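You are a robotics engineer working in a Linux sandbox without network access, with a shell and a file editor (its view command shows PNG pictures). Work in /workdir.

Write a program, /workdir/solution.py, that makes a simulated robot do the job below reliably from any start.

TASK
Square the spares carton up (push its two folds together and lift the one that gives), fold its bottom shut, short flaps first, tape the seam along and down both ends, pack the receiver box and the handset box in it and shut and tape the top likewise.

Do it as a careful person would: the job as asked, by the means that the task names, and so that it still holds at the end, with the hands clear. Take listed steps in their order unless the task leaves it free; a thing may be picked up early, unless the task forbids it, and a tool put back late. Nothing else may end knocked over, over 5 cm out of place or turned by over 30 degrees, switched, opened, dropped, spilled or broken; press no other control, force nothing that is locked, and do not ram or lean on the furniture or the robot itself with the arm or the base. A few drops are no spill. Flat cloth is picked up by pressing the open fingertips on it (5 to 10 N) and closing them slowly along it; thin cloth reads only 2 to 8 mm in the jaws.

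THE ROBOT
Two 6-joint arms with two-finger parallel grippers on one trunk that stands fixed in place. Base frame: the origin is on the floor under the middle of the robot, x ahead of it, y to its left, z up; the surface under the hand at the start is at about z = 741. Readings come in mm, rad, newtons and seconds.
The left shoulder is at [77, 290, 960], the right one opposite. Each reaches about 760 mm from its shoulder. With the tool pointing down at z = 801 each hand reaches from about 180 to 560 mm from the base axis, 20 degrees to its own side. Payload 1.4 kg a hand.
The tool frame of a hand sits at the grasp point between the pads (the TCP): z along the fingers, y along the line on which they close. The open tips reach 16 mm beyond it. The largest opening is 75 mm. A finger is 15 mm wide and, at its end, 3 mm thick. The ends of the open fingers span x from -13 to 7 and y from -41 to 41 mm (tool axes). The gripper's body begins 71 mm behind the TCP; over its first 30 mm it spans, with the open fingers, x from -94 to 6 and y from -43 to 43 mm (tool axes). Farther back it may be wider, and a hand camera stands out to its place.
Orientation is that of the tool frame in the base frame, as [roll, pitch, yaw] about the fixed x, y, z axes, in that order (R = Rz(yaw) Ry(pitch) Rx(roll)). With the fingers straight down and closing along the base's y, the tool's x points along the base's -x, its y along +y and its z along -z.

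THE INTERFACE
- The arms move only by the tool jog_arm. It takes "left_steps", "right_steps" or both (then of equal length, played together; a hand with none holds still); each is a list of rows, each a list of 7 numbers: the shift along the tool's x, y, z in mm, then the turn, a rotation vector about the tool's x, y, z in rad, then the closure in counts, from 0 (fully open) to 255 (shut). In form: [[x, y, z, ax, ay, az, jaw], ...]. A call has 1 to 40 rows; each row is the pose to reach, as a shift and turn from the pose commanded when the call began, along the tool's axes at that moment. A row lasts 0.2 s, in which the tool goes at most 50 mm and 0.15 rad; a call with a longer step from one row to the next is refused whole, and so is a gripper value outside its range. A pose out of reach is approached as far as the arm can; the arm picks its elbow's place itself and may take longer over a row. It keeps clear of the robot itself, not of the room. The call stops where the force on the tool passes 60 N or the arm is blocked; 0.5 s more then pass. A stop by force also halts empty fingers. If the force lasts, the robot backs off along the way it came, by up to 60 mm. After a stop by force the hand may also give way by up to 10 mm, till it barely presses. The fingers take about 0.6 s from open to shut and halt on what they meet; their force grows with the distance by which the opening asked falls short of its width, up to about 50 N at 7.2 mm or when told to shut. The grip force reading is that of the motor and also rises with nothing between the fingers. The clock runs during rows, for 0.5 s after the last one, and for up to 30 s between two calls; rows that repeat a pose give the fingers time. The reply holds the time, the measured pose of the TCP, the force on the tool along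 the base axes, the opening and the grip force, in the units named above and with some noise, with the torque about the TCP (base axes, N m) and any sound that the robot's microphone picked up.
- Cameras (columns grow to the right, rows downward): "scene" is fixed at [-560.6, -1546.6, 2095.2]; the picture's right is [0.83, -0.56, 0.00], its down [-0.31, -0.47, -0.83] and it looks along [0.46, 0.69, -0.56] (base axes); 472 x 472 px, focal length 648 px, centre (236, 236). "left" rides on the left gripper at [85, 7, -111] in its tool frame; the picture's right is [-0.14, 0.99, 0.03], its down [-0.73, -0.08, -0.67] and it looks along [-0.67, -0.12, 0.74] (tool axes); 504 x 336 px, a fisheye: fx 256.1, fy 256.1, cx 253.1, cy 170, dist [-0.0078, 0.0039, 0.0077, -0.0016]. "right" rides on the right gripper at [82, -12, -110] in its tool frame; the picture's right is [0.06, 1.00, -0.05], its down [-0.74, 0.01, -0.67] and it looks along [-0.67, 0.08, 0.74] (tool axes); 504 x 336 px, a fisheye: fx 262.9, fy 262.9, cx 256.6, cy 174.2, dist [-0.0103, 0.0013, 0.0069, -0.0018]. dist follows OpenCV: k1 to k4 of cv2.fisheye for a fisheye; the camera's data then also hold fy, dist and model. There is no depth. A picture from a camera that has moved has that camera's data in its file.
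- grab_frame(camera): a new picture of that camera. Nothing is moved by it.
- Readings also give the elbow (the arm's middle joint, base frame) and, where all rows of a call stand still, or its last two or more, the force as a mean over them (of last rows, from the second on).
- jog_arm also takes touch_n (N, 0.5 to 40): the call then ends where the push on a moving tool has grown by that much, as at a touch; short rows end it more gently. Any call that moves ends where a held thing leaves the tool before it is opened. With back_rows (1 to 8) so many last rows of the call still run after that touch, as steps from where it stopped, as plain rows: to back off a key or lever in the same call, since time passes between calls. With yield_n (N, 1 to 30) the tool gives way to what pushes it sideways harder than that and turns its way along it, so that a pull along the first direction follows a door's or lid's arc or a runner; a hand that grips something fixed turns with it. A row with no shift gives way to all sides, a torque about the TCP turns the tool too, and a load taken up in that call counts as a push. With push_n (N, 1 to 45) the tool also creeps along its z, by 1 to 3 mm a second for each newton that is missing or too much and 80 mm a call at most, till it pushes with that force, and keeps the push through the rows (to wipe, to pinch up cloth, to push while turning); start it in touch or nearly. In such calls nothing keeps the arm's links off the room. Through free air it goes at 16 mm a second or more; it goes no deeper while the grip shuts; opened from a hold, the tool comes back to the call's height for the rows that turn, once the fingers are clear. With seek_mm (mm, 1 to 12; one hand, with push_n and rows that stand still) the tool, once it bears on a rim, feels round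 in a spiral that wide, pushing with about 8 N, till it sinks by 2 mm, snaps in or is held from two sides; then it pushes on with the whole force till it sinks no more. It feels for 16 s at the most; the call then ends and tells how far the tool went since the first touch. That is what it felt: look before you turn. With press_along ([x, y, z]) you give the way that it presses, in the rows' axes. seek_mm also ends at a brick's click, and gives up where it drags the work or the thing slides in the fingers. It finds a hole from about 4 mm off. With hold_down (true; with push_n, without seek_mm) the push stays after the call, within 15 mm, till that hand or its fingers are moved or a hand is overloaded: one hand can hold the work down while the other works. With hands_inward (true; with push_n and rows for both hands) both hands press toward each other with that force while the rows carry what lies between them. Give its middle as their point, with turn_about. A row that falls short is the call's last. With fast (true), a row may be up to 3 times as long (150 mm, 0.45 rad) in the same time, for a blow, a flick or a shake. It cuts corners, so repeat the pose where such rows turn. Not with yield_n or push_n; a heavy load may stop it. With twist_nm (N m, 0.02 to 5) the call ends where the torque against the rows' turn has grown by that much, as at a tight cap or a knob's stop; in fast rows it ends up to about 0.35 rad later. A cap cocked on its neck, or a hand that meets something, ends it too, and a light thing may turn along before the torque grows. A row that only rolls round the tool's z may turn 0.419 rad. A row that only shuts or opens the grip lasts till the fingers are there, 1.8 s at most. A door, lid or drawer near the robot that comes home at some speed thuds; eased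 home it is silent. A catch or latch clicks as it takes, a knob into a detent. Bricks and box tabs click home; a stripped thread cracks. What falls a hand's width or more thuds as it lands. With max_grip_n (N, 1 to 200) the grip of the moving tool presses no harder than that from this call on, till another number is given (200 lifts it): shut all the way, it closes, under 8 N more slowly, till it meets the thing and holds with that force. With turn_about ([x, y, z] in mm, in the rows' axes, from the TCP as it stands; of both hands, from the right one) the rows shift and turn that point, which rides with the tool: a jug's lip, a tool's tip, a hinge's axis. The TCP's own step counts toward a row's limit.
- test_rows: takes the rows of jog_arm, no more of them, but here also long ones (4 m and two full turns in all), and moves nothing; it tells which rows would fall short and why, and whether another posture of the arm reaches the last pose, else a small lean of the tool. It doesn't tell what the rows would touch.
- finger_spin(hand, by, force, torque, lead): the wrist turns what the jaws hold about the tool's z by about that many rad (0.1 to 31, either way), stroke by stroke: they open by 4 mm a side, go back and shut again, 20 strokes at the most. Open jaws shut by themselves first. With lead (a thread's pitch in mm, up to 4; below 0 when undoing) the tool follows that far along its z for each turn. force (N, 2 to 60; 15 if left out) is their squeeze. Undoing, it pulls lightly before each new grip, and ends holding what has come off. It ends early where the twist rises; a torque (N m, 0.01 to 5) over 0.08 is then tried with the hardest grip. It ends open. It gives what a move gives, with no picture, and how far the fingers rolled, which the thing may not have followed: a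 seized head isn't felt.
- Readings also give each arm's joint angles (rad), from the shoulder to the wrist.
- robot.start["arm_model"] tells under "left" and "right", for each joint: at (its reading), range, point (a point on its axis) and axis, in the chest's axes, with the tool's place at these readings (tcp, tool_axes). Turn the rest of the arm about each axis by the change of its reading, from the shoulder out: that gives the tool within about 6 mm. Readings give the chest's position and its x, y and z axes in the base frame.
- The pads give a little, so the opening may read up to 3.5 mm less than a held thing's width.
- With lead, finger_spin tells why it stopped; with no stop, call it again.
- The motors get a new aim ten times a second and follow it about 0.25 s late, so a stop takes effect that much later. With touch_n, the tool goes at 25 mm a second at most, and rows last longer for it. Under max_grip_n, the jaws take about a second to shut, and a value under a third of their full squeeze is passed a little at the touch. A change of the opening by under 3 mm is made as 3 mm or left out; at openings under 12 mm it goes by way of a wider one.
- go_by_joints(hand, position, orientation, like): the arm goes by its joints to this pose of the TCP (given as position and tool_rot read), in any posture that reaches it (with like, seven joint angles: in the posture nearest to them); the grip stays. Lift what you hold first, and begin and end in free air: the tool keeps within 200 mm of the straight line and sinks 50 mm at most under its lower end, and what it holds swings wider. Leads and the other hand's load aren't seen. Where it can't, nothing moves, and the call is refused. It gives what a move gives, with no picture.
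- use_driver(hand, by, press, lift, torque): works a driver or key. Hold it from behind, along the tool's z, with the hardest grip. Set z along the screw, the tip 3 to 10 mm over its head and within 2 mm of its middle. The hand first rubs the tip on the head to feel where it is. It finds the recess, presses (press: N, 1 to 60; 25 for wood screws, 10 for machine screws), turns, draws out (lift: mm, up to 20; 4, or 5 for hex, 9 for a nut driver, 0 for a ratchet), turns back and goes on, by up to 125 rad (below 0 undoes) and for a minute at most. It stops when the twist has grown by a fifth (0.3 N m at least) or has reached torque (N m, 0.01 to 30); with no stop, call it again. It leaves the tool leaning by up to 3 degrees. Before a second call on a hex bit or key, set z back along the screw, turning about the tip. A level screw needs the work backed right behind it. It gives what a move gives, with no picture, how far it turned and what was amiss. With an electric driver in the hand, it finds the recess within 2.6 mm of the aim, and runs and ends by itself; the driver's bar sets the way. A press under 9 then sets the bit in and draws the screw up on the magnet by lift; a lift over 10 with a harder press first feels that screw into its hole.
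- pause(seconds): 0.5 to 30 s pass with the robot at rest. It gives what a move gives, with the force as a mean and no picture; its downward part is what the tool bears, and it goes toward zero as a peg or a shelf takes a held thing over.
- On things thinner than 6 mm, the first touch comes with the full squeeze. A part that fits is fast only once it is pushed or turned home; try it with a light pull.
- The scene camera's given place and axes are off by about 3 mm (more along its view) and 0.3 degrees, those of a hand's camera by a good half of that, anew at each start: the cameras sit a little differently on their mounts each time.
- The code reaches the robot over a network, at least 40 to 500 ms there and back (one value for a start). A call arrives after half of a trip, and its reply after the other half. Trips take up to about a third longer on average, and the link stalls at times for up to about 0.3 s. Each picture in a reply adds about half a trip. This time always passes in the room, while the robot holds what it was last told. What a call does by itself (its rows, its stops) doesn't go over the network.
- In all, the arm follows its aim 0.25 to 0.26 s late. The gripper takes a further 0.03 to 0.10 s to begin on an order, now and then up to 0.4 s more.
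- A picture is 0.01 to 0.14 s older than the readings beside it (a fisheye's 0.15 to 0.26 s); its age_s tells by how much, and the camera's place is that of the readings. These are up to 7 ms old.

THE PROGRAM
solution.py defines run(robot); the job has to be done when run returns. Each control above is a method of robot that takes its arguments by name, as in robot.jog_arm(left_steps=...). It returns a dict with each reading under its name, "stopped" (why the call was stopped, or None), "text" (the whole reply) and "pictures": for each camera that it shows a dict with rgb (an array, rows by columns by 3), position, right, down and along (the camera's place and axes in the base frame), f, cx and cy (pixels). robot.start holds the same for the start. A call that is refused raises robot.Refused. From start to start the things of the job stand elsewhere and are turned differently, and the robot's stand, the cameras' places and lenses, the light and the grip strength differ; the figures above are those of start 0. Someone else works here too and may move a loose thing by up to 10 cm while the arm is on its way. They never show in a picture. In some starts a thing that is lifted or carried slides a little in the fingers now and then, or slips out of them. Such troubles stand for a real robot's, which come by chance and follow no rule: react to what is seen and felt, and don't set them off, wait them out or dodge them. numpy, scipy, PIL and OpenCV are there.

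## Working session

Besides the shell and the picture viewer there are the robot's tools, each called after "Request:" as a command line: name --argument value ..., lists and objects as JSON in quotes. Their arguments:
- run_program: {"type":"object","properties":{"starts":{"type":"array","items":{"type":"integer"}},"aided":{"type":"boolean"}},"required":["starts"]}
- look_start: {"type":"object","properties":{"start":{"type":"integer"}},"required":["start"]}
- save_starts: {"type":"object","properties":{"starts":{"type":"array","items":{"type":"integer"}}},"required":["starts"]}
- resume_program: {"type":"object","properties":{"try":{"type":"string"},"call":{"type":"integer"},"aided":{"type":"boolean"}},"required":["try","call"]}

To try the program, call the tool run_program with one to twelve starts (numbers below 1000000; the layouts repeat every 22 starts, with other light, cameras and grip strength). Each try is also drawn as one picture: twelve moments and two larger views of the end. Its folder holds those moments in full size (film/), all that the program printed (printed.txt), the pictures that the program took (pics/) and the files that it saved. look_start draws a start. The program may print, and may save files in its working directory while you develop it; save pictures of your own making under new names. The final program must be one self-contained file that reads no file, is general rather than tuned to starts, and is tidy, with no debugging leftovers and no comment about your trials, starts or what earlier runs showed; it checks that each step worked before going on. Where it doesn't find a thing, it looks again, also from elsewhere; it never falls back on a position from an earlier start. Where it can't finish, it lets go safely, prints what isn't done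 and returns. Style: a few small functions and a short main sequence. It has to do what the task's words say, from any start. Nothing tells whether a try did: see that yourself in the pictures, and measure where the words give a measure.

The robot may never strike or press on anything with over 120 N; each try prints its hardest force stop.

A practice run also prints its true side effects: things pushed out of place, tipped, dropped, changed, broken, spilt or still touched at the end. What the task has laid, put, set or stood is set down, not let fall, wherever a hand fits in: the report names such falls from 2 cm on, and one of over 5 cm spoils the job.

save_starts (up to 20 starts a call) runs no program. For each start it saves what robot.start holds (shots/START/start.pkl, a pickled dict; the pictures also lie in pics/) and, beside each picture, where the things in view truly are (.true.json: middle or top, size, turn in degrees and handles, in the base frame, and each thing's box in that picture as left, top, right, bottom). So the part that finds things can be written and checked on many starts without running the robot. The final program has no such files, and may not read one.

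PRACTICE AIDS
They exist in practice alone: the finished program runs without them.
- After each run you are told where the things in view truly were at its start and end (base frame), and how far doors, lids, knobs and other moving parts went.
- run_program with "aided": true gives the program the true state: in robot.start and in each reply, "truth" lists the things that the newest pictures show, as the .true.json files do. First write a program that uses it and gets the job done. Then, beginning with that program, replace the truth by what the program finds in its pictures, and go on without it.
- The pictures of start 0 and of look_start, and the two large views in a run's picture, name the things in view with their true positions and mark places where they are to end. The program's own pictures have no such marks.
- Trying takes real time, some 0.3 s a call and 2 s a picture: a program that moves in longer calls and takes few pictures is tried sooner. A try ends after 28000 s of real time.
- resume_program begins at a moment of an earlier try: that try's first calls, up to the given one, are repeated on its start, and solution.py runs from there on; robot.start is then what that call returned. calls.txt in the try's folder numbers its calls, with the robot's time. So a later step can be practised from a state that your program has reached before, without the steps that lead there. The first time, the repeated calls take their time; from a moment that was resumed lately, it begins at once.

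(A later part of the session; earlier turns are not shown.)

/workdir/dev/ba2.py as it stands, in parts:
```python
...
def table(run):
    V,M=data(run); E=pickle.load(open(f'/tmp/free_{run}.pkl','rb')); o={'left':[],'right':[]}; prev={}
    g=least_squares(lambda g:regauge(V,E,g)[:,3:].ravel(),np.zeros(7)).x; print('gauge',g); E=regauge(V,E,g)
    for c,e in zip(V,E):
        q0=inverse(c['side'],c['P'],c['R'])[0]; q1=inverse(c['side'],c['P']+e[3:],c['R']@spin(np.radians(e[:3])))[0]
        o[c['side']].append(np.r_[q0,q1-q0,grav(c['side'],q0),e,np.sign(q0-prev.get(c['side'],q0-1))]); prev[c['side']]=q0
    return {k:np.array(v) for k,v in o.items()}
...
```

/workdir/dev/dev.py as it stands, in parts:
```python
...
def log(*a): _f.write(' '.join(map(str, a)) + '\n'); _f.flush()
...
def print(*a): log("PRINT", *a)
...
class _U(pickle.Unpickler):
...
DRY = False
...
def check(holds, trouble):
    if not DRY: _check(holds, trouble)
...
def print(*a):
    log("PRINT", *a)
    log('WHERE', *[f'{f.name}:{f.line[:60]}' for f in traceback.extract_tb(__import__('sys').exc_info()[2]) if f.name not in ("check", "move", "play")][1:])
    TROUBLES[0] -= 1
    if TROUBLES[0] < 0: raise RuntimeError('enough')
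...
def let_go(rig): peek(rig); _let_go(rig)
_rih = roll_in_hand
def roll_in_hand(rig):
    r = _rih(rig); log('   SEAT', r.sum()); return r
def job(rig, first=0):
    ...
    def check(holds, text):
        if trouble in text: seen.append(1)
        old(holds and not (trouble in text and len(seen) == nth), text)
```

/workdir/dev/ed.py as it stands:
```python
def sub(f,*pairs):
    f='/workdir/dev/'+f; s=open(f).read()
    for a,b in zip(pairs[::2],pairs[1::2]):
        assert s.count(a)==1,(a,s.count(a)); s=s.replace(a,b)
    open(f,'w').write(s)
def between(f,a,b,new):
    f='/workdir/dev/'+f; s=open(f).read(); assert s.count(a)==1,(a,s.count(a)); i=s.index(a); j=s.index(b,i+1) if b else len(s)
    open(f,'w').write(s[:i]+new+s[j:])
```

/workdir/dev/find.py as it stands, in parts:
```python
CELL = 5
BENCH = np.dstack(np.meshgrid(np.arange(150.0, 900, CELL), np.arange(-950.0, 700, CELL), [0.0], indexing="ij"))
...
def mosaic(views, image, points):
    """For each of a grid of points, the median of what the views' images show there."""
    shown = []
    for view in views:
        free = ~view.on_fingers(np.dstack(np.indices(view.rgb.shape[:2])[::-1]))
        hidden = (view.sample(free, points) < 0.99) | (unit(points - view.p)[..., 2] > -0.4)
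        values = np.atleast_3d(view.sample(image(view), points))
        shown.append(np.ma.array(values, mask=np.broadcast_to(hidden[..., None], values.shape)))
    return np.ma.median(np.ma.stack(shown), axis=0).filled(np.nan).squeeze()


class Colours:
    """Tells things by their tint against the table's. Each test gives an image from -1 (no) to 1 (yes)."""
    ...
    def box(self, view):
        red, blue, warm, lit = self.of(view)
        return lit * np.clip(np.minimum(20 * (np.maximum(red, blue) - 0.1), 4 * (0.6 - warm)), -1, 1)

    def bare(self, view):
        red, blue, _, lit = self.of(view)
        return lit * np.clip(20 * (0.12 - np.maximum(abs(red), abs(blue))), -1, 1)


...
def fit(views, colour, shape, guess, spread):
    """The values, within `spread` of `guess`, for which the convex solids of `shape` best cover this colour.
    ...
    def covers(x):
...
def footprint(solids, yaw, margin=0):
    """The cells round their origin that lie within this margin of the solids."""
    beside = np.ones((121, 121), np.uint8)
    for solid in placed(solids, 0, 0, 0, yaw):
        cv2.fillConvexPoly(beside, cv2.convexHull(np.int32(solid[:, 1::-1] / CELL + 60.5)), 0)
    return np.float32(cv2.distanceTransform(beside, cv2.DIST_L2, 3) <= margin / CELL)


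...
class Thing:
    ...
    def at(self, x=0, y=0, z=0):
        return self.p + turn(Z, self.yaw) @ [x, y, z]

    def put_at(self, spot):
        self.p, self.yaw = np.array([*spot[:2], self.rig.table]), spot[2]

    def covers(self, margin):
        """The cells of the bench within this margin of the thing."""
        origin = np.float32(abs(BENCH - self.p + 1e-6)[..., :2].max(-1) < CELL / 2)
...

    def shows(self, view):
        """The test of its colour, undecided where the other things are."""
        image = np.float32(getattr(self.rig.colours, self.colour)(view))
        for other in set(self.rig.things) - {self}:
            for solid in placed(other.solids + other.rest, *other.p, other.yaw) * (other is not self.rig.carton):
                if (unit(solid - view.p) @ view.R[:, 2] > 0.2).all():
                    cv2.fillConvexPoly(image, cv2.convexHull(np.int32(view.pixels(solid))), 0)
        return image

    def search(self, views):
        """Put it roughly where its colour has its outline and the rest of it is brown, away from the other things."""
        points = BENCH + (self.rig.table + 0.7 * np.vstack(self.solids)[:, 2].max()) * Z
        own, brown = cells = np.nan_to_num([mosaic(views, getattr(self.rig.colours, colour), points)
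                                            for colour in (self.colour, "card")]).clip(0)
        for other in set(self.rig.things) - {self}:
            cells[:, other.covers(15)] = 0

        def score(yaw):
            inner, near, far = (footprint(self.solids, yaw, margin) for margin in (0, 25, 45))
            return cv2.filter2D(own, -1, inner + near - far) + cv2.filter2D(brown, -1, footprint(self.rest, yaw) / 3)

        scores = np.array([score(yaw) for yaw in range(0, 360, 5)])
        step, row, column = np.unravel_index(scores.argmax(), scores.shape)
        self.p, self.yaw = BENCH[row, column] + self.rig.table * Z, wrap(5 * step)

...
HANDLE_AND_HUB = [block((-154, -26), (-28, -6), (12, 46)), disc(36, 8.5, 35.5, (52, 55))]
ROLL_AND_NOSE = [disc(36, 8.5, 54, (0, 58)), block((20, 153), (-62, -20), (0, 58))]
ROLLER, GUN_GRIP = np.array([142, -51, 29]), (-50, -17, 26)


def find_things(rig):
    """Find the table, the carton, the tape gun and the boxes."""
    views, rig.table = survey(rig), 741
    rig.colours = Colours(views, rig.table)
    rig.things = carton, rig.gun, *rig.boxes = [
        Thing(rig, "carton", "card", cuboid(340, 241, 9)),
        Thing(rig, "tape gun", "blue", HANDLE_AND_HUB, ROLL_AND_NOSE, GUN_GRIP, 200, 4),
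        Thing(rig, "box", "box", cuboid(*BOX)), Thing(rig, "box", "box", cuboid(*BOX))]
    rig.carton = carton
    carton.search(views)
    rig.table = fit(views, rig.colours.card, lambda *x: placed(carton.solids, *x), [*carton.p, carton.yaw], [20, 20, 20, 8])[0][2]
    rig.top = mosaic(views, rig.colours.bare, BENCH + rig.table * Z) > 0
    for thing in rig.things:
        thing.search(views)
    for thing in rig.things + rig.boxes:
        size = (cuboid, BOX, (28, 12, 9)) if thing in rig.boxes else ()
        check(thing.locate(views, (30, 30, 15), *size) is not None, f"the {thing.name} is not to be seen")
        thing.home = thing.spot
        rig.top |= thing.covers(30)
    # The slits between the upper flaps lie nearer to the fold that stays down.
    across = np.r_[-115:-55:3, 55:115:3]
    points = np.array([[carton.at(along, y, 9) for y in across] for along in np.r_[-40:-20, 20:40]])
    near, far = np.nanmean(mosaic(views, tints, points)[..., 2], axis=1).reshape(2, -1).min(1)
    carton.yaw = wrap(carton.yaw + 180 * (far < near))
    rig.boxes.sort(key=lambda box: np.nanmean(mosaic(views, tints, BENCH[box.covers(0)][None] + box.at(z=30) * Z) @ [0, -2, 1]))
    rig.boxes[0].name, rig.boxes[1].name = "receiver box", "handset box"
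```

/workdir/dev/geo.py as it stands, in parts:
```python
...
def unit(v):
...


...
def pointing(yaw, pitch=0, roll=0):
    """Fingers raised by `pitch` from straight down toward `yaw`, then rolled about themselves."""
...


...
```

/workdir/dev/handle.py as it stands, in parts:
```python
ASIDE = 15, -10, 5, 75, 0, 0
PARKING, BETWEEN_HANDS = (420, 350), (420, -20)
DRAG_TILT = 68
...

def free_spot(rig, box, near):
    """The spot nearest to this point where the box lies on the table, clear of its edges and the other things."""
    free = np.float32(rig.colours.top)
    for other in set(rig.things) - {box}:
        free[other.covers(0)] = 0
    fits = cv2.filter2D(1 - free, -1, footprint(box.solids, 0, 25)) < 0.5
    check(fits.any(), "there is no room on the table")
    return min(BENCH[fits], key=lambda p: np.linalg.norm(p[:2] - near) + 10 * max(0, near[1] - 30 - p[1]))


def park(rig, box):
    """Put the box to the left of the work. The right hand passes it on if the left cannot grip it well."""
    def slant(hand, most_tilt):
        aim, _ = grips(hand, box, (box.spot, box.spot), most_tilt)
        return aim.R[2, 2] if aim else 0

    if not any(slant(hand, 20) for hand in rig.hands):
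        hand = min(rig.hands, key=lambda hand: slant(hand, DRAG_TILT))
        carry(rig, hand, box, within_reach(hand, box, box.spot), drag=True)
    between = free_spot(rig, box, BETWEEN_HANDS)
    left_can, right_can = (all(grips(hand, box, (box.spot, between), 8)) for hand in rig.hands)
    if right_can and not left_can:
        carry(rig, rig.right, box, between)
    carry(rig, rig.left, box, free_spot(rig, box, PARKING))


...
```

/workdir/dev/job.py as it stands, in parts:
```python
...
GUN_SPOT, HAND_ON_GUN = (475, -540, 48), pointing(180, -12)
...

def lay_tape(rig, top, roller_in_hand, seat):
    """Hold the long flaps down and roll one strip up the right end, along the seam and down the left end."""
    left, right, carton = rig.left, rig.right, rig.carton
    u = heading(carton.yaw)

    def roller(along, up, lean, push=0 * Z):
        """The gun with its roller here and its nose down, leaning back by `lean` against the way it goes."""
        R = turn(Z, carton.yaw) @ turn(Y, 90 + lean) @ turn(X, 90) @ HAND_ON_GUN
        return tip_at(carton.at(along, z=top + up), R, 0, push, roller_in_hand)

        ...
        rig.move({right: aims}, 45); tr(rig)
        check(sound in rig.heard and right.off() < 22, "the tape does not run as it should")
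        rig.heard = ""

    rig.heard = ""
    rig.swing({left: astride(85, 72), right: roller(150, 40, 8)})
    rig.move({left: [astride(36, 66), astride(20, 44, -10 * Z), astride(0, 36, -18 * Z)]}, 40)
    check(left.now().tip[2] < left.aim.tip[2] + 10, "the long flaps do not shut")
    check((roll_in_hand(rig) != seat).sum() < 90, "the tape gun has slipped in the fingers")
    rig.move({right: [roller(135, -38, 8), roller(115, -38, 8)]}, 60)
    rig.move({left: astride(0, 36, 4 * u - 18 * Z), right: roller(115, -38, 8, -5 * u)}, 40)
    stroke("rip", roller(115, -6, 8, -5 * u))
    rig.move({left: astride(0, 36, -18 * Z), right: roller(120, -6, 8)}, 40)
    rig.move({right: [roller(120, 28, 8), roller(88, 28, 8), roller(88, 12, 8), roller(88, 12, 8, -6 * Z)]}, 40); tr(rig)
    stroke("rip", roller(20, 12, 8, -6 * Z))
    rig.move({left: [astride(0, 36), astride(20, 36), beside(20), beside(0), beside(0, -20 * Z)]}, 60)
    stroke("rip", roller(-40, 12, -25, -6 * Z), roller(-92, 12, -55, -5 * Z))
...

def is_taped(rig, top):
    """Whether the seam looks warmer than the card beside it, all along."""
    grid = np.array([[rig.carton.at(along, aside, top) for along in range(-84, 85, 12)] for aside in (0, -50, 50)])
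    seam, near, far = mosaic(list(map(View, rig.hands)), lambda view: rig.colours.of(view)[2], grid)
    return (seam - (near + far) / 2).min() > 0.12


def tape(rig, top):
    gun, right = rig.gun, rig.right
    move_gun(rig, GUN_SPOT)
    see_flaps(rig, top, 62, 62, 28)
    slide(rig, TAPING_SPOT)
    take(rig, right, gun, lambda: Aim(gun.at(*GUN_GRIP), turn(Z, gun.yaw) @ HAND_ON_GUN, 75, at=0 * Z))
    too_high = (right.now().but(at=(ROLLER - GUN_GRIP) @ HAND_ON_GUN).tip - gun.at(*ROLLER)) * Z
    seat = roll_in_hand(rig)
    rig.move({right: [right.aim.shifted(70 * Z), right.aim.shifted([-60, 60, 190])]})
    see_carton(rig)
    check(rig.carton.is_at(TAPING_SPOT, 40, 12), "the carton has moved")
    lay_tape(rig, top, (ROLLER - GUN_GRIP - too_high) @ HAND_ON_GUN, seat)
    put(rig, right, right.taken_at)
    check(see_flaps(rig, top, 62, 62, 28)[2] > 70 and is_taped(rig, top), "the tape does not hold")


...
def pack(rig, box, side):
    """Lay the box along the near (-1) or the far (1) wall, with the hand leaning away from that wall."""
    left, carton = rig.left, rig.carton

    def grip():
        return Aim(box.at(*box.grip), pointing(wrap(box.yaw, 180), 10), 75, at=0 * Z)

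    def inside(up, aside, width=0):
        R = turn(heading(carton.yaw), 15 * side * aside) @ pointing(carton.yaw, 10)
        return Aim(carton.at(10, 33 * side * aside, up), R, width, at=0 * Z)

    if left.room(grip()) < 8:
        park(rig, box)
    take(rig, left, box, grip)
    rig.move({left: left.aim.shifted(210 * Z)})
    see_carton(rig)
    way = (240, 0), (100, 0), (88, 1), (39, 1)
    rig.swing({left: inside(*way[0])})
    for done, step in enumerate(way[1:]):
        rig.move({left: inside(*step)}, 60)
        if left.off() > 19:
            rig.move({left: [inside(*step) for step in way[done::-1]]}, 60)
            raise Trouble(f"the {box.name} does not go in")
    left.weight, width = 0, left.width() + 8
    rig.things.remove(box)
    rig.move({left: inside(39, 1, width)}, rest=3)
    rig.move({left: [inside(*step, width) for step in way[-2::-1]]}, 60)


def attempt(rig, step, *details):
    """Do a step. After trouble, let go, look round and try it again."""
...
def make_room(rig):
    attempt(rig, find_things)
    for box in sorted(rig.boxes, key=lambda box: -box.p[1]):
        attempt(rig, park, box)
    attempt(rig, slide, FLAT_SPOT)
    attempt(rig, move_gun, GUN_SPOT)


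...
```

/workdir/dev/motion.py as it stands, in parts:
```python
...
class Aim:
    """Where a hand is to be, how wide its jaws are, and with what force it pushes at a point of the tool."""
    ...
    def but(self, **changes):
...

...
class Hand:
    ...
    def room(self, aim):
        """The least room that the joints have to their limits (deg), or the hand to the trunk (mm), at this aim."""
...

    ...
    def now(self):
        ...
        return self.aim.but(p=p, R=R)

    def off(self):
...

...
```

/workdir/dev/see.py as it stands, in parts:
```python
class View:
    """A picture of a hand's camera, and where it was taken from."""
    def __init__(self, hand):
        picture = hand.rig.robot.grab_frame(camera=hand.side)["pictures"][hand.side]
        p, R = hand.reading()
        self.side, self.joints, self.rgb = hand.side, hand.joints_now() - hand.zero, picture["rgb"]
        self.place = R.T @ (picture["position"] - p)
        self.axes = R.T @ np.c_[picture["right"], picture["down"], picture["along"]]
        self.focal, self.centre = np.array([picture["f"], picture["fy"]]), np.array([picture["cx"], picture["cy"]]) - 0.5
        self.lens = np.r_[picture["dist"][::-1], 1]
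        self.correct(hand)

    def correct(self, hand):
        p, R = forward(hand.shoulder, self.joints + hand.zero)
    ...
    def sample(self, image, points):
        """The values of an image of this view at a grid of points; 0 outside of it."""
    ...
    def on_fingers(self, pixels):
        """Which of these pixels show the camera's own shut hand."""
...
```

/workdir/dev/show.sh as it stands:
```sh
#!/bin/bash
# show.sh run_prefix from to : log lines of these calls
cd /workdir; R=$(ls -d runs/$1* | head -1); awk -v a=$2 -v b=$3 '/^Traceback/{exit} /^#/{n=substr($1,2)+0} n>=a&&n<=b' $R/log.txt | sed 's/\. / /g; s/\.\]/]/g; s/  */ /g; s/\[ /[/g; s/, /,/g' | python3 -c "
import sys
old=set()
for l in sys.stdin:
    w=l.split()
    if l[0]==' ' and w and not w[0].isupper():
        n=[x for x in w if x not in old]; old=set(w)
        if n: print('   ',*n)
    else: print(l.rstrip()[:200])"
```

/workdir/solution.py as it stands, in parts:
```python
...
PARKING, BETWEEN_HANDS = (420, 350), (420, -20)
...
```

View /workdir/v/a.png

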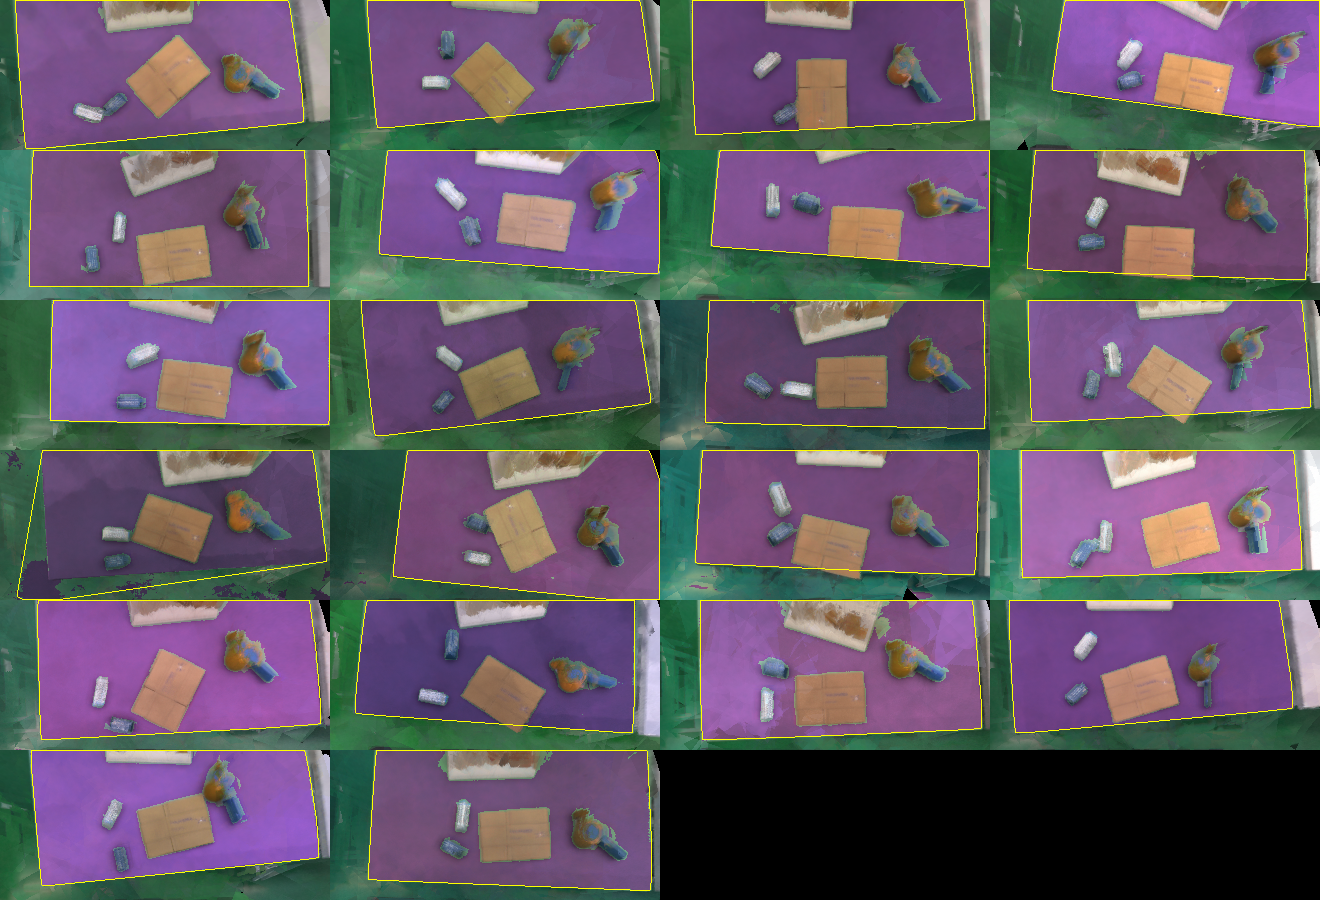

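```bash
cd /workdir/dev && python3 - <<'E'
from ed import *
sub('handle.py','np.float32(rig.colours.top)','rig.top.copy()')
sub('find.py','''        free = ~view.on_fingers(np.dstack(np.indices(view.rgb.shape[:2])[::-1]))
        hidden = (view.sample(free, points) < 0.99) | (unit(points - view.p)[..., 2] > -0.4)
''','''        hidden = (view.sample(~view.on_fingers(view.grid), points) < 0.99) | (unit(points - view.p)[..., 2] > -0.4)
''','''(0.12 - np.maximum(abs(red), abs(blue)))''','''(0.09 - np.maximum(abs(red), abs(blue)))''',
'''        """The test of its colour, undecided where the other things are."""
        image = np.float32(getattr(self.rig.colours, self.colour)(view))
''','''        """The test of its colour, undecided where the other things are and, for the low things, off the table."""
        image = np.float32(getattr(self.rig.colours, self.colour)(view))
        if self is not self.rig.carton:
            rays = view.rays(view.grid) @ view.R.T
            points = view.p + rays * (self.rig.table - view.p[2]) / np.minimum(rays[..., 2:], -0.01)
            image *= cv2.remap(self.rig.top, np.float32((points - BENCH[0, 0])[..., 1::-1] / CELL), None, cv2.INTER_LINEAR)
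''','''for colour in (self.colour, "card")]).clip(0)''','''for colour in (self.colour, "card")]).clip(0) * self.rig.top''',
'''    rig.top = mosaic(views, rig.colours.bare, BENCH + rig.table * Z) > 0
''','''    rig.top = table_top(rig, views)
''','''        rig.top |= thing.covers(30)
''','','''    rig.colours = Colours(views, rig.table)
''','''    rig.colours = Colours(views, rig.table)
    rig.top = table_top(rig, views)
''','''def find_things(rig):''','''def table_top(rig, views):
    """Which cells of the bench lie on the table (1) and which beside it (0)."""
    bare = np.uint8(mosaic(views, rig.colours.bare, BENCH + rig.table * Z) > 0)
    patches, _ = cv2.findContours(cv2.erode(bare, np.ones((3, 3))), cv2.RETR_EXTERNAL, cv2.CHAIN_APPROX_SIMPLE)
    return cv2.fillConvexPoly(np.float32(0 * bare), cv2.convexHull(max(patches, key=cv2.contourArea)), 1)


def find_things(rig):''')
sub('see.py','''        self.correct(hand)

    def correct''','''        self.grid = np.dstack(np.indices(self.rgb.shape[:2])[::-1])
        self.correct(hand)

    def correct''')
# gun seat
sub('find.py','ROLLER, GUN_GRIP = np.array([142, -51, 29]), (-50, -17, 26)','ROLLER, GUN_GRIP = np.array([144, -51, 26]), (-50, -17, 26)')
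sub('job.py','def lay_tape(rig, top, roller_in_hand, seat):','def lay_tape(rig, top, seat):',
'R, 0, push, roller_in_hand)','R, 0, push, (ROLLER - GUN_GRIP + seat) @ HAND_ON_GUN)',
'check((roll_in_hand(rig) != seat).sum() < 90,','check(np.linalg.norm(seat_of_gun(rig) - seat) < 3.2,',
'''    too_high = (right.now().but(at=(ROLLER - GUN_GRIP) @ HAND_ON_GUN).tip - gun.at(*ROLLER)) * Z
    seat = roll_in_hand(rig)
''','''    seat = seat_of_gun(rig)
''','lay_tape(rig, top, (ROLLER - GUN_GRIP - too_high) @ HAND_ON_GUN, seat)','lay_tape(rig, top, seat)',
'carton.at(10, 33 * side * aside, up)','carton.at(10, 47 * side * aside, up)','left.off() > 19','left.off() > 22')
between('job.py','def roll_in_hand','def is_taped','''def seat_of_gun(rig):
    """How far, in its own axes, the hub of the held gun is from where the grip should put it."""
    aim, hub = rig.right.now(), HANDLE_AND_HUB[1] - GUN_GRIP
    seat, clarity = fit([View(rig.right)], rig.colours.blue,
                        lambda *off: [aim.p + (hub + off) @ HAND_ON_GUN @ aim.R.T], (0, 0, 0), (25, 6, 15))
    check(clarity > 0.6 and (abs(seat) < (20, 5, 13)).all(), "the tape gun sits badly in the fingers")
    return seat


''')
sub('dev.py','''_rih = roll_in_hand
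def roll_in_hand(rig):
    r = _rih(rig); log('   SEAT', r.sum()); return r''','''_rih = seat_of_gun
def seat_of_gun(rig):
    if DRY: return 0 * Z
    r = _rih(rig); log('   SEAT', r); return r''')
E
cat t4.py; grep -n "def pack" -A28 job.py; bash show.sh 089_start10 285 330 | head -90
```

```text
"""find_things offline on surveyed runs; errors after removing the frame's rigid offset"""
exec(open('/workdir/dev/lib.py').read())
from multiprocessing import Pool
def f(s):
  global survey
  views,T,rig=surveyed(s); survey=lambda r:views; rig.things=[]
  t0=time.time(); find_things(rig); o=[s,'t',round(time.time()-t0),'dz',round(rig.table-T['handset box']['foot_top_z'][0],1)]
  t=T['spares carton']; T['c']=dict(centre=t['centre']+70*heading(t['yaw']),yaw=t['yaw'])
  N=('c','blue tape gun','receiver box','handset box'); th=[rig.carton,rig.gun,*rig.boxes]
  a=np.array([t.p[0]+1j*t.p[1] for t in th]); b=np.array([T[n]['centre'][0]+1j*T[n]['centre'][1] for n in N]); a-=a.mean(); b-=b.mean(); r=np.angle((a*b.conj()).sum()); e=a-b*np.exp(1j*r)
  for t,n,e in zip(th,N,e):
    o+=['|',n[:3],np.round([e.real,e.imag]),round(wrap(t.yaw-np.degrees(r)-T[n]['yaw'],180 if 'box' in n else 360),1),round(t.clarity,2),(np.ptp(t.solids[0],axis=0)-T[n]['size']).round() if 'box' in n else '']
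  print(*o,flush=True)
Pool(2).map(f,sys.argv[1:])
348:def pack(rig, box, side):
349-    """Lay the box along the near (-1) or the far (1) wall, with the hand leaning away from that wall."""
350-    left, carton = rig.left, rig.carton
351-
352-    def grip():
353-        return Aim(box.at(*box.grip), pointing(wrap(box.yaw, 180), 10), 75, at=0 * Z)
354-
355-    def inside(up, aside, width=0):
356-        R = turn(heading(carton.yaw), 15 * side * aside) @ pointing(carton.yaw, 10)
357-        return Aim(carton.at(10, 47 * side * aside, up), R, width, at=0 * Z)
358-
359-    if left.room(grip()) < 8:
360-        park(rig, box)
361-    take(rig, left, box, grip)
362-    rig.move({left: left.aim.shifted(210 * Z)})
363-    see_carton(rig)
364-    way = (240, 0), (100, 0), (88, 1), (39, 1)
365-    rig.swing({left: inside(*way[0])})
366-    for done, step in enumerate(way[1:]):
367-        rig.move({left: inside(*step)}, 60)
368-        if left.off() > 22:
369-            rig.move({left: [inside(*step) for step in way[done::-1]]}, 60)
370-            raise Trouble(f"the {box.name} does not go in")
371-    left.weight, width = 0, left.width() + 8
372-    rig.things.remove(box)
373-    rig.move({left: inside(39, 1, width)}, rest=3)
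374-    rig.move({left: [inside(*step, width) for step in way[-2::-1]]}, 60)
375-
376-
#285 put 642 R [456 -595 1055] e [-3 -1 -2] w22
    spa[429,-154,857]y-33t90 rec[403,343,755]y-177t0 han[400,429,751]y3t0 blu[505,-555,1051]y41t19
#286 put 646 R [456 -595 761] e [-2 -3 1] w22
    blu[502,-555,765]y52t1
#287 release 647 R [456 -595 763] e [-3 -2 0] w75
    blu[502,-555,764]y51t0
#288 release 650 R [465 -585 913] e [3 0 10] w75 f [1 0 -2]
    rW=87
#289 see_carton 655 L [439 219 1280] e [0 -1 -3] w0 R [439 -165 1281] e [-1 -1 -1] w0
    rB=93
    spa[429,-154,857]y-33t90
 SEEN carton [468.9 -88.7] -37.3 err [-2.1 6.8] -3.7 clarity 0.97
 SIZES [89.9 86.5 85.9]
== packing the boxes
#294 see_carton 661 L [439 219 1280] e [0 -1 -3] w0 R [439 -165 1281] e [-1 -1 -1] w0
 SEEN carton [469.4 -89.1] -37.2 err [-1.6 6.4] -3.5 clarity 0.97
#297 shove 668 L [433 26 940] e [-2 -1 -1] w75 R [506 -204 940] e [-2 0 1] w73
    lW=87
#298 shove 676 L [461 108 940] e [-1 1 -1] w75 R [409 -128 940] e [-1 1 0] w73
    rB=92 spa[368,-50,857]y-61t90
#299 see_carton 683 L [439 219 1280] e [-1 1 4] w0 R [439 -165 1281] e [1 0 -1] w0
 SEEN carton [435.6 -9.4] -64.0 err [3.1 7.6] -3.1 clarity 0.97
#302 shove 691 L [378 109 940] e [-1 0 0] w73 R [494 -128 940] e [-1 1 -1] w73
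    lW=87
#303 shove 697 L [435 122 940] e [0 1 0] w73 R [435 -142 940] e [0 0 -1] w73
    spa[360,-21,857]y-84t90
#304 see_carton 704 L [439 219 1280] e [0 0 1] w0 R [439 -165 1281] e [-3 1 2] w0
 SEEN carton [434.7 -9.9] -87.1 err [2.7 7.6] -2.7 clarity 0.97
#307 see_carton 707 L [439 219 1280] e [0 0 1] w0 R [439 -165 1281] e [-3 1 2] w0
 SEEN carton [433.8 -10.1] -87.2 err [1.8 7.4] -2.8 clarity 0.96
 SIZES [0]
#310 roll_over 711 L [373 171 1007] e [0 0 2] w0 R [391 -196 1007] e [-1 0 -1] w0
    lW=87 blu[502,-555,764]y51t0
#311 roll_over 713 L [375 121 877] e [-1 -1 -2] w0 R [388 -146 877] e [0 0 -1] w0
#312 roll_over 715 L [377 91 877] e [0 0 0] w0 R [387 -117 877] e [0 -2 -2] w0 f [2 3 0]
    spa[363,-26,857]y-84t90
#313 roll_over 723 L [480 94 894] e [-1 -1 2] w0 f [-1 -5 -1] R [480 -114 894] e [1 -1 -3] w0 f [-4 5 -1]
    spa[461,-19,908]y-85t167
#314 roll_over 726 L [513 94 862] e [1 -1 3] w0 f [1 -6 0] R [513 -114 862] e [3 -2 1] w0 f [-3 6 -1]
    spa[500,-16,883]y-85t179
#315 roll_over 727 L [513 124 862] e [1 0 -1] w0 R [513 -144 862] e [0 0 0] w0 f [4 1 1]
    spa[500,-16,880]y-85t180
#316 roll_over 729 L [513 174 942] e [0 1 -1] w0 f [3 -1 1] R [513 -194 942] e [1 0 1] w0
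#317 see_carton 732 L [439 219 1280] e [-2 -1 3] w0 R [439 -165 1281] e [-1 0 2] w0
 SEEN carton [466.7 -15.4] -87.7 err [-33.3 3.1] -2.7 clarity 0.96
 SIZES [1]
#320 see_carton 735 L [439 219 1280] e [-2 -1 3] w0 R [439 -165 1281] e [-1 -1 2] w0
 SEEN carton [466.2 -15.3] -87.8 err [-33.8 3.2] -2.9 clarity 0.96
 SIZES [0]
#323 roll_over 739 L [451 168 955] e [0 0 -1] w0 R [465 -199 955] e [-1 0 1] w0
    lW=87 rB=92 rW=87 blu[502,-555,764]y51t0
#324 roll_over 742 L [453 118 825] e [-2 0 0] w0 R [463 -150 825] e [0 0 1] w0
#325 roll_over 743 L [454 88 825] e [1 2 1] w0 R [462 -120 825] e [0 -1 -1] w0
    spa[501,-16,880]y-85t180
#326 roll_over 752 L [451 94 853] e [0 -1 1] w0 f [1 -6 1] R [451 -114 853] e [3 -1 1] w0 f [-2 6 -1]
    spa[520,-9,833]y-84t109
#327 roll_over 754 L [475 94 832] e [-1 -1 1] w0 f [0 -5 0] R [475 -114 832] e [4 -3 1] w0 f [-1 7 -1]
    spa[534,-8,791]y-84t91
#328 roll_over 756 L [475 124 832] e [1 0 0] w0 R [475 -144 832] e [0 0 1] w0 f [4 1 1]
    spa[534,-9,788]y-84t90
#329 roll_over 757 L [475 174 912] e [1 -1 -1] w0 R [475 -194 912] e [0 -1 0] w0
#330 see_carton 761 L [439 219 1280] e [-3 0 3] w0 R [439 -165 1281] e [-4 0 2] w0
 SEEN carton [464.6 -13 ] -86.1 err [2.1 6 ] -2.0 clarity 0.95
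 SIZES [0.9]
```

```bash
cd /workdir/dev && python3 - <<'E'
s=open('t4.py').read()
s=s.replace("  print(*o,flush=True)","""  for b in sorted(rig.boxes,key=lambda b:-b.p[1]):
    w=free_spot(rig,b,BETWEEN_HANDS); b.put_at(free_spot(rig,b,PARKING)); o+=['P',w[:2],b.p[:2],round(rig.left.room(Aim(b.at(*b.grip),pointing(0,10),0)))]
  print(*o,flush=True)""").replace("'t',round(time.time()-t0),","")
open('t4.py','w').write(s)
E
echo '079_start0 089_start1 082_start2 084_start3 089_start4 082_start5 089_start6 084_start7 089_start8 084_start9 089_start10 084_start11 089_start12 082_start13 082_start14 089_start15 089_start38 084_start17 082_start18 089_start19 089_start20 089_start21 089_start25' > ALL22; time python3 t4.py $(cat ALL22) 2>&1 | sed 's/\. / /g; s/\.\]/]/g; s/  */ /g; s/\[ /[/g'
```

```text
079_start0 dz -0.5 | c [1 -0] 0.4 0.99 | blu [-0 -1] 1.3 0.98 | rec [-1 1] 0.1 0.98 [-2 -0 3] | han [-0 1] 0.1 0.98 [3 -0 3] P [300 20] [420 350] 62 P [350 50] [420 430] 64
084_start3 dz -1.7 | c [-1 0] 0.5 0.98 | blu [1 -4] -0.6 0.97 | rec [0 3] -0.5 0.94 [-2 -3 0] | han [-0 1] -0.5 0.97 [0 1 -1] P [510 115] [540 315] 34 P [475 -20] [695 295] -121
089_start4 dz -0.2 | c [0 -0] 1.3 0.98 | blu [-0 -0] 0.5 0.99 | rec [-0 0] -0.1 0.99 [0 2 0] | han [-0 1] 0.4 0.99 [-0 2 -0] P [350 60] [420 350] 62 P [420 70] [420 430] 59
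089_start1 dz -0.3 | c [-2 0] 0.3 0.91 | blu [1 -2] 1.0 0.9 | rec [-0 1] 0.4 0.98 [-3 -0 -3] | han [1 1] 0.3 0.93 [1 -2 0] P [390 75] [420 350] 60 P [380 65] [460 425] 51
082_start5 dz -3.1 | c [-1 -0] 0.2 0.95 | blu [1 -5] -0.6 0.95 | rec [-1 2] -0.7 0.98 [-1 -1 3] | han [1 2] -0.7 0.78 [2 4 -1] P [455 95] [475 350] 60 P [430 -20] [640 350] -41
084_start9 dz -0.2 | c [-0 0] 0.9 0.98 | blu [0 -2] -0.0 0.9 | rec [-0 1] -0.1 0.92 [-2 2 2] | han [0 1] -0.2 0.94 [4 5 -2] P [380 70] [420 350] 64 P [370 70] [420 430] 62
089_start6 dz 0.1 | c [0 -0] 0.7 0.98 | blu [-0 -2] 1.6 0.86 | rec [-0 1] 1.0 0.88 [-0 -3 -0] | han [0 1] 0.8 0.9 [-6 -1 -1] P [480 -20] [510 350] 48 P [470 -20] [670 350] -80
089_start10 dz 1.5 | c [0 -1] 1.1 0.97 | blu [0 -2] 0.8 0.95 | rec [0 3] 0.0 0.98 [3 1 -2] | han [-1 0] 0.1 0.96 [3 3 0] P [565 -20] [420 350] 59 P [420 -20] [590 350] -7
084_start7 dz 0.2 | c [0 -1] 0.6 0.98 | blu [-0 1] -0.4 0.96 | rec [0 0] -0.2 0.99 [2 -0 2] | han [-0 -0] -0.5 0.92 [-1 1 -2] P [420 80] [420 350] 63 P [420 80] [420 430] 60
084_start11 dz -0.6 | c [-2 -1] 0.2 0.93 | blu [1 -2] -0.1 0.95 | rec [-0 2] -0.6 0.98 [-2 -0 -0] | han [1 1] 0.3 0.94 [0 3 -1] P [395 65] [420 350] 60 P [420 65] [420 435] 57
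089_start8 dz -2.1 | c [-1 -1] 0.2 0.97 | blu [1 -1] 1.0 0.96 | rec [-0 1] -0.1 0.99 [-2 -3 2] | han [0 1] 0.2 0.98 [1 0 2] P [420 -20] [420 350] 61 P [420 -20] [585 350] 3
089_start12 dz -1.0 | c [-0 -0] 0.3 0.96 | blu [0 -1] 1.5 0.98 | rec [0 1] 0.7 0.95 [-2 0 6] | han [-0 1] -0.2 0.98 [3 3 2] P [330 5] [420 350] 65 P [340 5] [420 430] 63
089_start15 dz -4.0 | c [-0 0] 0.7 0.98 | blu [0 -0] 0.2 0.98 | rec [1 0] -0.7 0.98 [-4 1 5] | han [-1 0] 0.4 0.98 [-2 0 5] P [420 -10] [420 350] 64 P [420 -15] [420 435] 61
082_start13 dz -1.3 | c [-1 1] -0.3 0.99 | blu [0 -0] 1.2 0.95 | rec [0 -1] 0.3 0.96 [1 -0 1] | han [-0 0] 0.2 0.99 [-3 -2 5] P [400 -10] [365 315] 48 P [420 -20] [515 295] 49
089_start38 dz 0.2 | c [-0 0] 0.9 0.99 | blu [0 1] 1.5 0.96 | rec [-0 -0] -0.2 0.97 [-6 -4 5] | han [1 -1] 0.8 0.94 [-7 -2 -1] P [465 65] [420 350] 63 P [465 60] [420 430] 60
082_start14 dz -0.4 | c [-0 -1] 1.4 0.97 | blu [-0 -2] 1.7 0.97 | rec [-0 1] 0.6 0.98 [-1 -0 1] | han [0 1] 1.1 0.89 [0 -1 1] P [630 40] [425 350] 66 P [445 85] [420 435] 62
084_start17 dz -0.8 | c [-0 -1] 1.1 0.94 | blu [-0 -0] 1.4 0.94 | rec [-0 1] 0.1 0.79 [0 2 -2] | han [1 0] 0.0 0.98 [2 -0 2] P [420 95] [420 350] 61 P [420 100] [420 435] 58
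082_start18 dz -0.9 | c [-1 -1] 0.4 0.97 | blu [0 -1] 1.2 0.98 | rec [0 1] 1.4 0.99 [1 -0 -1] | han [0 0] 1.1 0.99 [1 -0 3] P [395 70] [420 350] 64 P [405 75] [420 435] 61
089_start21 dz -1.5 | c [-1 -0] 0.4 0.91 | blu [0 -4] 0.3 0.94 | rec [-0 2] -0.3 0.98 [0 0 5] | han [1 2] 0.2 0.95 [1 2 1] P [395 0] [420 350] 62 P [420 0] [420 430] 62
089_start19 dz 0.6 | c [-1 -0] 0.1 0.98 | blu [1 -1] -0.1 0.96 | rec [1 1] -1.2 0.94 [-3 -3 -0] | han [-1 0] -1.1 0.96 [-1 -1 -3] P [355 165] [420 350] 64 P [380 175] [420 430] 61
089_start25 dz -1.8 | c [0 -1] 0.9 0.97 | blu [0 -3] -0.2 0.98 | rec [0 3] -0.8 0.98 [0 -1 1] | han [-0 2] -0.1 0.98 [1 4 0] P [515 120] [540 315] 34 P [480 -35] [700 295] -126
089_start20 dz -2.3 | c [-1 -1] 0.2 0.97 | blu [1 -0] 0.2 0.96 | rec [-0 1] 0.2 0.98 [-3 -3 4] | han [0 0] -0.5 0.98 [-4 -2 2] P [505 65] [420 350] 64 P [405 35] [420 430] 60
multiprocessing.pool.RemoteTraceback: 
"""
Traceback (most recent call last):
 File "/workdir/dev/t4.py", line 8, in f
 t=T['spares carton']; T['c']=dict(centre=t['centre']+70*heading(t['yaw']),yaw=t['yaw'])
 ~^^^^^^^^^^^^^^^^^
KeyError: 'spares carton'
"""

The above exception was the direct cause of the following exception:

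Traceback (most recent call last):
 File "/workdir/dev/t4.py", line 16, in <module>
 Pool(2).map(f,sys.argv[1:])
 ~~~~~~~~~~~^^^^^^^^^^^^^^^^
KeyError: 'spares carton'
real	6m25.757s
user	12m11.279s
sys	0m2.877s
```

```bash
cd /workdir/dev && sed -i 's/082_start2/079_start2/' ALL22; ls ../runs | grep "start2$"; for r in 084_start3 082_start5 089_start6 089_start8 089_start10 082_start13; do echo $r $(awk '/^== squaring/{exit} /SEEN (rec|han)/{a[$2]=$4" "$5" "$6} END{for(k in a) printf "%s %s; ", k, a[k]}' ../runs/$r/log.txt); done; cat coll.py | head -40
```

```text
056_start2
079_start2
080_start2
082_start2
083_start2
084_start3 receiver [662.6 326.3] 0.4; handset [508.1 331.1] 1.9;
082_start5 receiver [602.1 386.8] -1.8; handset [437.7 347.9] 2.5;
089_start6 receiver [648.4 352. ]; handset [485.9 351.3] -0.4;
089_start8 receiver [420.8 350.5] 0.5; handset [594.6 353.7] 0.1;
089_start10 receiver [421.7 349.9] -0.1; handset [420.3 442.3] 1.1;
082_start13 receiver [572.3 321.5] 1.2; handset [420.2 337.9] 0.3;
from geo import *
np.set_printoptions(precision=1,suppress=True,linewidth=220)
def seg(a,b,n=6): return np.linspace(a,b,n)
def hand_points(w):
    P=[]
    front=[(7,16,3),(11,0,5),(14,-15,8),(20,-40,18),(20,-62,23)]
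    back=[(-7,16,3),(-15,0,5),(-25,-15,7),(-46,-46,12),(-68,-58,16),(-92,-62,20)]
    for s in(1,-1):
        for e in(front,back):
            for a,b in zip(e,e[1:]):
                for k in(0,1): P+=list(seg([a[0],s*(w/2+k*a[2]),a[1]],[b[0],s*(w/2+k*b[2]),b[1]],4))
    for z in(-71,-101):
        for y in(-43,0,43): P+=list(seg([-94,y,z],[6,y,z],5))
    for z in(-125,-150,-175,-195):
        for a in range(0,360,45): P.append(np.array([-44,0,z])+31*heading(a))
    P+=list(seg([-10,0,-122],[85,0,-122],6))
    for y in(-27,0,27): P+=[[104,y,-120],[87,y,-101],[87,y,-139],[69,y,-120]]
    return np.array(P,float)
_H={}
def arm_points(side,p,R,w=0):
    q,room=inverse(SHOULDER[side],p,R); room=((q-JOINT_LIMITS.T)*[[1],[-1]]).min()-room; L=links(SHOULDER[side],q)
    if w not in _H: _H[w]=hand_points(w)
    P=[p+_H[w]@R.T]
    o,M=L[3]
    P.append(o+np.array([np.array([74,0,z])+32*heading(a) for z in(40,92) for a in range(0,360,45)]+[np.array([36*np.cos(a),y,36*np.sin(a)]) for y in(-36,36) for a in np.arange(8)*np.pi/4])@M.T)
    o,M=L[2]
    P.append(o+np.array([[x,y,60+z] for x in range(0,240,40) for y in(-25,25) for z in(-25,25)])@M.T)
    return np.vstack(P),q,room
def boxdist(P,c,R,half):
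    d=np.abs((P-c)@R)-half
    return np.linalg.norm(np.maximum(d,0),axis=-1)+np.minimum(d.max(-1),0)
def plate(P): return boxdist(P,np.array([0,0,865.]),np.eye(3),np.array([125,400,30.])).min()
```

```bash
cd /workdir/dev && python3 - <<'E'
from ed import *
sub('handle.py','other.covers(0)] = 0','other.covers(15)] = 0','footprint(box.solids, 0, 25)','footprint(box.solids, 0, 10)',
'''def park(rig, box):
    """Put the box to the left of the work. The''','''def park(rig, box, near):
    """Put the box near this point on the left. The''','free_spot(rig, box, PARKING)','free_spot(rig, box, near)',
'PARKING, BETWEEN_HANDS = (420, 350), (420, -20)','PARKING, BESIDE_WORK, BETWEEN_HANDS = (420, 350), (440, 230), (420, -20)')
sub('job.py','        park(rig, box)','        park(rig, box, BESIDE_WORK)','attempt(rig, park, box)','attempt(rig, park, box, PARKING)')
E
n=$(grep -n "spread_short" ../runs/089_start6/log.txt | tail -1 | sed 's/.*#\([0-9]*\) .*/\1/'); bash show.sh 089_start6 $n $((n+45)) | grep -v see_carton | cut -c1-150
```

```text
#363 spread_short 894 L [467 98 947] e [-2 -2 -2] w51 R [478 -122 947] e [-4 1 -2] w49
    lT=-34 lW=88 rB=92 rT=-37 rW=88 spa[540,-7,786]y-86t90 rec[633,354,752]y2t0 han[469,345,749]y2t0 blu[516,-531,762]y51t0
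 SEEN carton [471.9 -10.6] -87.9 err [3.4 3.9] -1.6 clarity 0.95
 SIZES [-37.2 9.2 1.5]
#367 take 911 L [588 354 899] e [-1 -2 0] w75
    lW=88
 SEEN receiver box [645.1 361.2] -0.6 err [12.1 7.2] -2.6 clarity 0.87
#369 take 913 L [630 361 876] e [-1 -1 -3] w75
#370 take 915 L [645 361 763] e [0 -1 0] w75
#371 take 918 L [645 361 763] e [-1 -1 -1] w56
    rec[633,357,752]y2t0
#372 pack 921 L [645 361 973] e [4 1 19] w56 f [1 0 -3]
    rec[640,360,982]y2t15
    rec[640,360,977]y2t16
 SEEN carton [472.3 -9.3] -88.4 err [3.8 5.2] -2.0 clarity 0.92
#375 pack 928 L [473 -19 973] e [2 -3 13] w56 f [2 -1 -3]
    rB=92 rW=88 rec[481,-34,967]y-85t13
#376 pack 931 L [473 -19 833] e [3 -2 11] w56 f [0 0 -3]
    rec[480,-29,821]y-86t9
#377 pack 933 L [440 -20 821] e [0 -1 9] w56 f [0 -1 -3]
    spa[536,-7,786]y-86t90 rec[440,-29,807]y-88t8
#378 pack 935 L [440 -20 772] e [6 -6 16] w56 f [0 0 -4]
    rec[448,-36,765]y-88t8
#379 pack 936 L [440 -20 772] e [2 -2 -1] w64
    spa[535,-7,786]y-86t90 rec[447,-35,760]y-87t0
#380 pack 941 L [473 -19 973] e [0 -1 6] w64
    spa[532,-6,786]y-86t90 rec[440,-34,760]y-85t0
#381 take 946 L [426 352 899] e [0 0 -1] w73
 SEEN handset box [482.9 350.8] -0.4 err [13.9 5.8] -2.4 clarity 0.93
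#383 take 948 L [467 351 876] e [0 0 2] w73
#384 take 950 L [483 351 763] e [0 0 1] w73
#385 take 953 L [483 351 763] e [2 0 0] w52
    han[469,344,749]y2t0
#386 pack 956 L [483 351 973] e [0 -1 1] w52
    han[464,344,960]y2t0
 SEEN carton [464.1 -9 ] -87.8 err [4.1 5.5] -2.3 clarity 0.91
#389 pack 963 L [464 -19 973] e [2 -5 9] w52
    rW=88 han[470,-35,963]y-88t18
#390 pack 966 L [464 -19 833] e [1 -2 11] w52 f [0 0 -3]
    han[469,-30,824]y-86t6
#391 pack 968 L [497 -18 821] e [0 -2 4] w52
    spa[533,-6,786]y-86t90 rec[441,-34,760]y-85t0 han[503,-22,807]y-86t16
#392 pack 970 L [497 -18 772] e [3 -4 18] w52 f [2 -1 -5]
    spa[537,-7,786]y-86t90 rec[446,-35,759]y-85t0 han[507,-25,773]y-86t17
#393 pack 975 L [464 -19 973] e [3 -2 7] w52
    spa[537,-6,786]y-86t90 rec[445,-34,760]y-84t0 han[472,-31,960]y-87t17
PRINT Trouble: the handset box does not go in.
WHERE pack:raise Trouble(f"the {box.name} does not go in")
#395 let_go 977 L [467 -21 980] e [1 -1 7] w52
    han[474,-33,968]y-87t18
#396 let_go 978 L [467 -21 1003] e [2 -2 19] w52 f [2 -1 -4]
    han[478,-35,1003]y-87t22
#397 let_go 979 R [445 -166 1274] e [0 -1 0] w20
#398 let_go 981 R [430 -188 1288] e [1 -1 -2] w20
#399 put 985 L [483 351 903] e [2 1 1] w52
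    han[466,346,885]y2t1
#400 put 987 L [483 351 761] e [3 1 6] w52 f [0 0 -3]
    han[469,346,749]y2t0
#401 release 988 L [483 351 763] e [2 0 4] w75
#402 release 991 L [423 351 899] e [-1 0 -1] w75
#403 look_round 996 L [369 184 999] e [0 1 3] w0 R [371 -133 997] e [-1 1 -4] w0 f [0 0 2]
    rW=88
#406 look_round 1001 L [380 443 1000] e [-3 1 3] w0 R [382 -392 998] e [-1 -2 -1] w0
    blu[516,-531,762]y51t0
```

```bash
cd /workdir/runs && for r in $(cat ../dev/ALL22); do echo $r $(grep -E "^#[0-9]+ pack" $r/log.txt | head -14 | sed 's/.* e \[ *\(-*[0-9]*\) *\(-*[0-9]*\) *\(-*[0-9]*\)\].*/\1,\3/'); done; for r in $(cat ../dev/ALL22); do echo $r $(grep -E "^#[0-9]+ (carry|put) [0-9]+ L" $r/log.txt | grep -v "w0\|w7" | head -6 | sed 's/.* e \[ *\(-*[0-9]*\) *\(-*[0-9]*\) *\(-*[0-9]*\)\].*/\1,\3/'); done
```

```text
079_start0 -3,6 -1,8 2,7 2,4 -1,2 -3,4 -2,7 4,10 4,9 0,7
089_start1 2,5 3,8 4,9 1,4 4,9 2,-1 -1,-3 1,4 1,10 3,9 4,5 5,10 2,4 1,-4
079_start2
084_start3 2,7 2,6 1,4 -2,-1 3,8 4,8 -1,6 0,5 3,5 2,7 -1,3 3,14 4,8 0,-3
089_start4 0,3 1,7 1,7 0,5 2,6 4,5 -1,2 0,0 0,8 0,9 3,3 4,9 2,3 1,-3
082_start5 3,6 -1,7 1,8 0,7 4,9 2,3 0,1 0,3 1,7 3,7 2,3 4,8 4,8 0,1
089_start6 4,19 2,13 3,11 0,9 6,16 2,-1 0,6 0,1 2,9 1,11 0,4 3,18 3,7 2,6
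084_start7 -1,1 -1,6 0,5 -2,6 3,9 1,0 -1,1 0,-1 -1,6 -1,7 1,1 1,7 2,7 -1,4
089_start8 1,4 1,10 3,9 1,10 6,12 4,4 -1,-3 1,4 2,11 4,11 1,6 4,15 4,8 0,0
084_start9 1,3 1,8 3,9 1,9 4,6 3,-1 -2,1 0,2 3,12 4,9 3,5 4,11 1,4 0,0
089_start10 0,3 0,8 4,9 0,7 3,12 3,6 -2,5 -1,5 -1,9 -1,8 2,5 6,23 3,11
084_start11 2,3 -1,9 2,9 0,5 5,10 5,4 0,6 2,1 2,10 2,10 1,4 2,12 2,11 -1,5
089_start12 0,2 1,8 2,9 1,1 3,3 3,-2 0,1 1,4 2,9 5,10 3,4 4,8 3,3 -1,4
082_start13 2,9 -1,6 1,8 -2,7 3,7 2,2 -2,-2 -1,1 0,8 2,9 2,3 3,7 2,4 -2,4
082_start14 -1,2 2,6 1,4 1,7 4,9 4,3 4,3 0,2 -2,7 0,4 0,3 3,9 2,11 -1,3
089_start15 -1,0 0,3 1,4 0,-2 -2,1 0,0 0,2 -1,-1 1,5 3,6 -1,-2 3,11 3,7 1,10
089_start38 1,6 1,9 3,9 -3,0 3,7 2,1 0,-3 0,3 2,8 2,9 0,3 1,11 1,10 0,-2
084_start17 0,0 1,9 1,8 2,8 2,5 0,-1 -1,-3 1,3 2,8 1,9 3,4 3,9 4,9 -1,-3
082_start18 -2,-3 -3,2 -1,2 -2,2 3,2 1,-3 -1,1 -1,0 -1,2 -1,4 0,-3 1,4 2,6 0,-1
089_start19 1,3 2,9 3,11 -1,6 4,9 3,3 0,5 2,7 -1,10 4,13 6,5 6,10 1,2 0,5
089_start20 1,4 1,4 4,7 2,7 3,9 3,2 1,5 0,7 2,7 2,7 3,4 5,9 4,3 2,-3
089_start21
089_start25
079_start0 0,6 1,3 -2,3 0,3
089_start1 2,4 0,3 0,4 6,10 5,5 8,9
079_start2 2,-1 2,2 0,4 0,4
084_start3 3,7 5,5 4,5 1,1 3,8 3,8
089_start4 0,1 -1,4 1,1 0,6 -1,4 0,5
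082_start5 5,9 -3,3 -1,10 3,4 7,11 5,8
089_start6 4,6 5,3 6,5 -1,2 7,10 2,4
084_start7 0,1 0,2 -1,1 2,4 2,2 2,7
089_start8 0,3 0,2 1,3 5,12 8,9 9,12
084_start9 -1,3 1,2 0,3 5,15 -2,2 1,7
089_start10 1,3 0,2 0,4 0,6 -1,3 -1,4
084_start11 0,3 -1,2 0,3 3,4 5,4 4,7
089_start12 1,3 -1,1 1,6 2,3 -1,4 -1,5
082_start13 2,1 -3,1 0,4 4,7 1,4 -1,2
082_start14 5,9 6,6 7,8 0,3 -1,-1 0,3
089_start15 -1,-2 -2,-2 -1,1 -2,-1 -1,-2 -1,3
089_start38 0,1 0,2 1,4 2,4 1,4 0,3
084_start17 1,4 0,4 1,2 4,4 5,3 4,7
082_start18 -1,0 -1,2 0,0 -2,-2 -1,-3 0,1
089_start19 0,5 1,5 0,5 6,8 7,5 5,6
089_start20 3,10 1,3 3,5 0,2 -1,2 -1,3
089_start21 2,2 -3,2 0,1 4,9 5,3 4,5
089_start25
```

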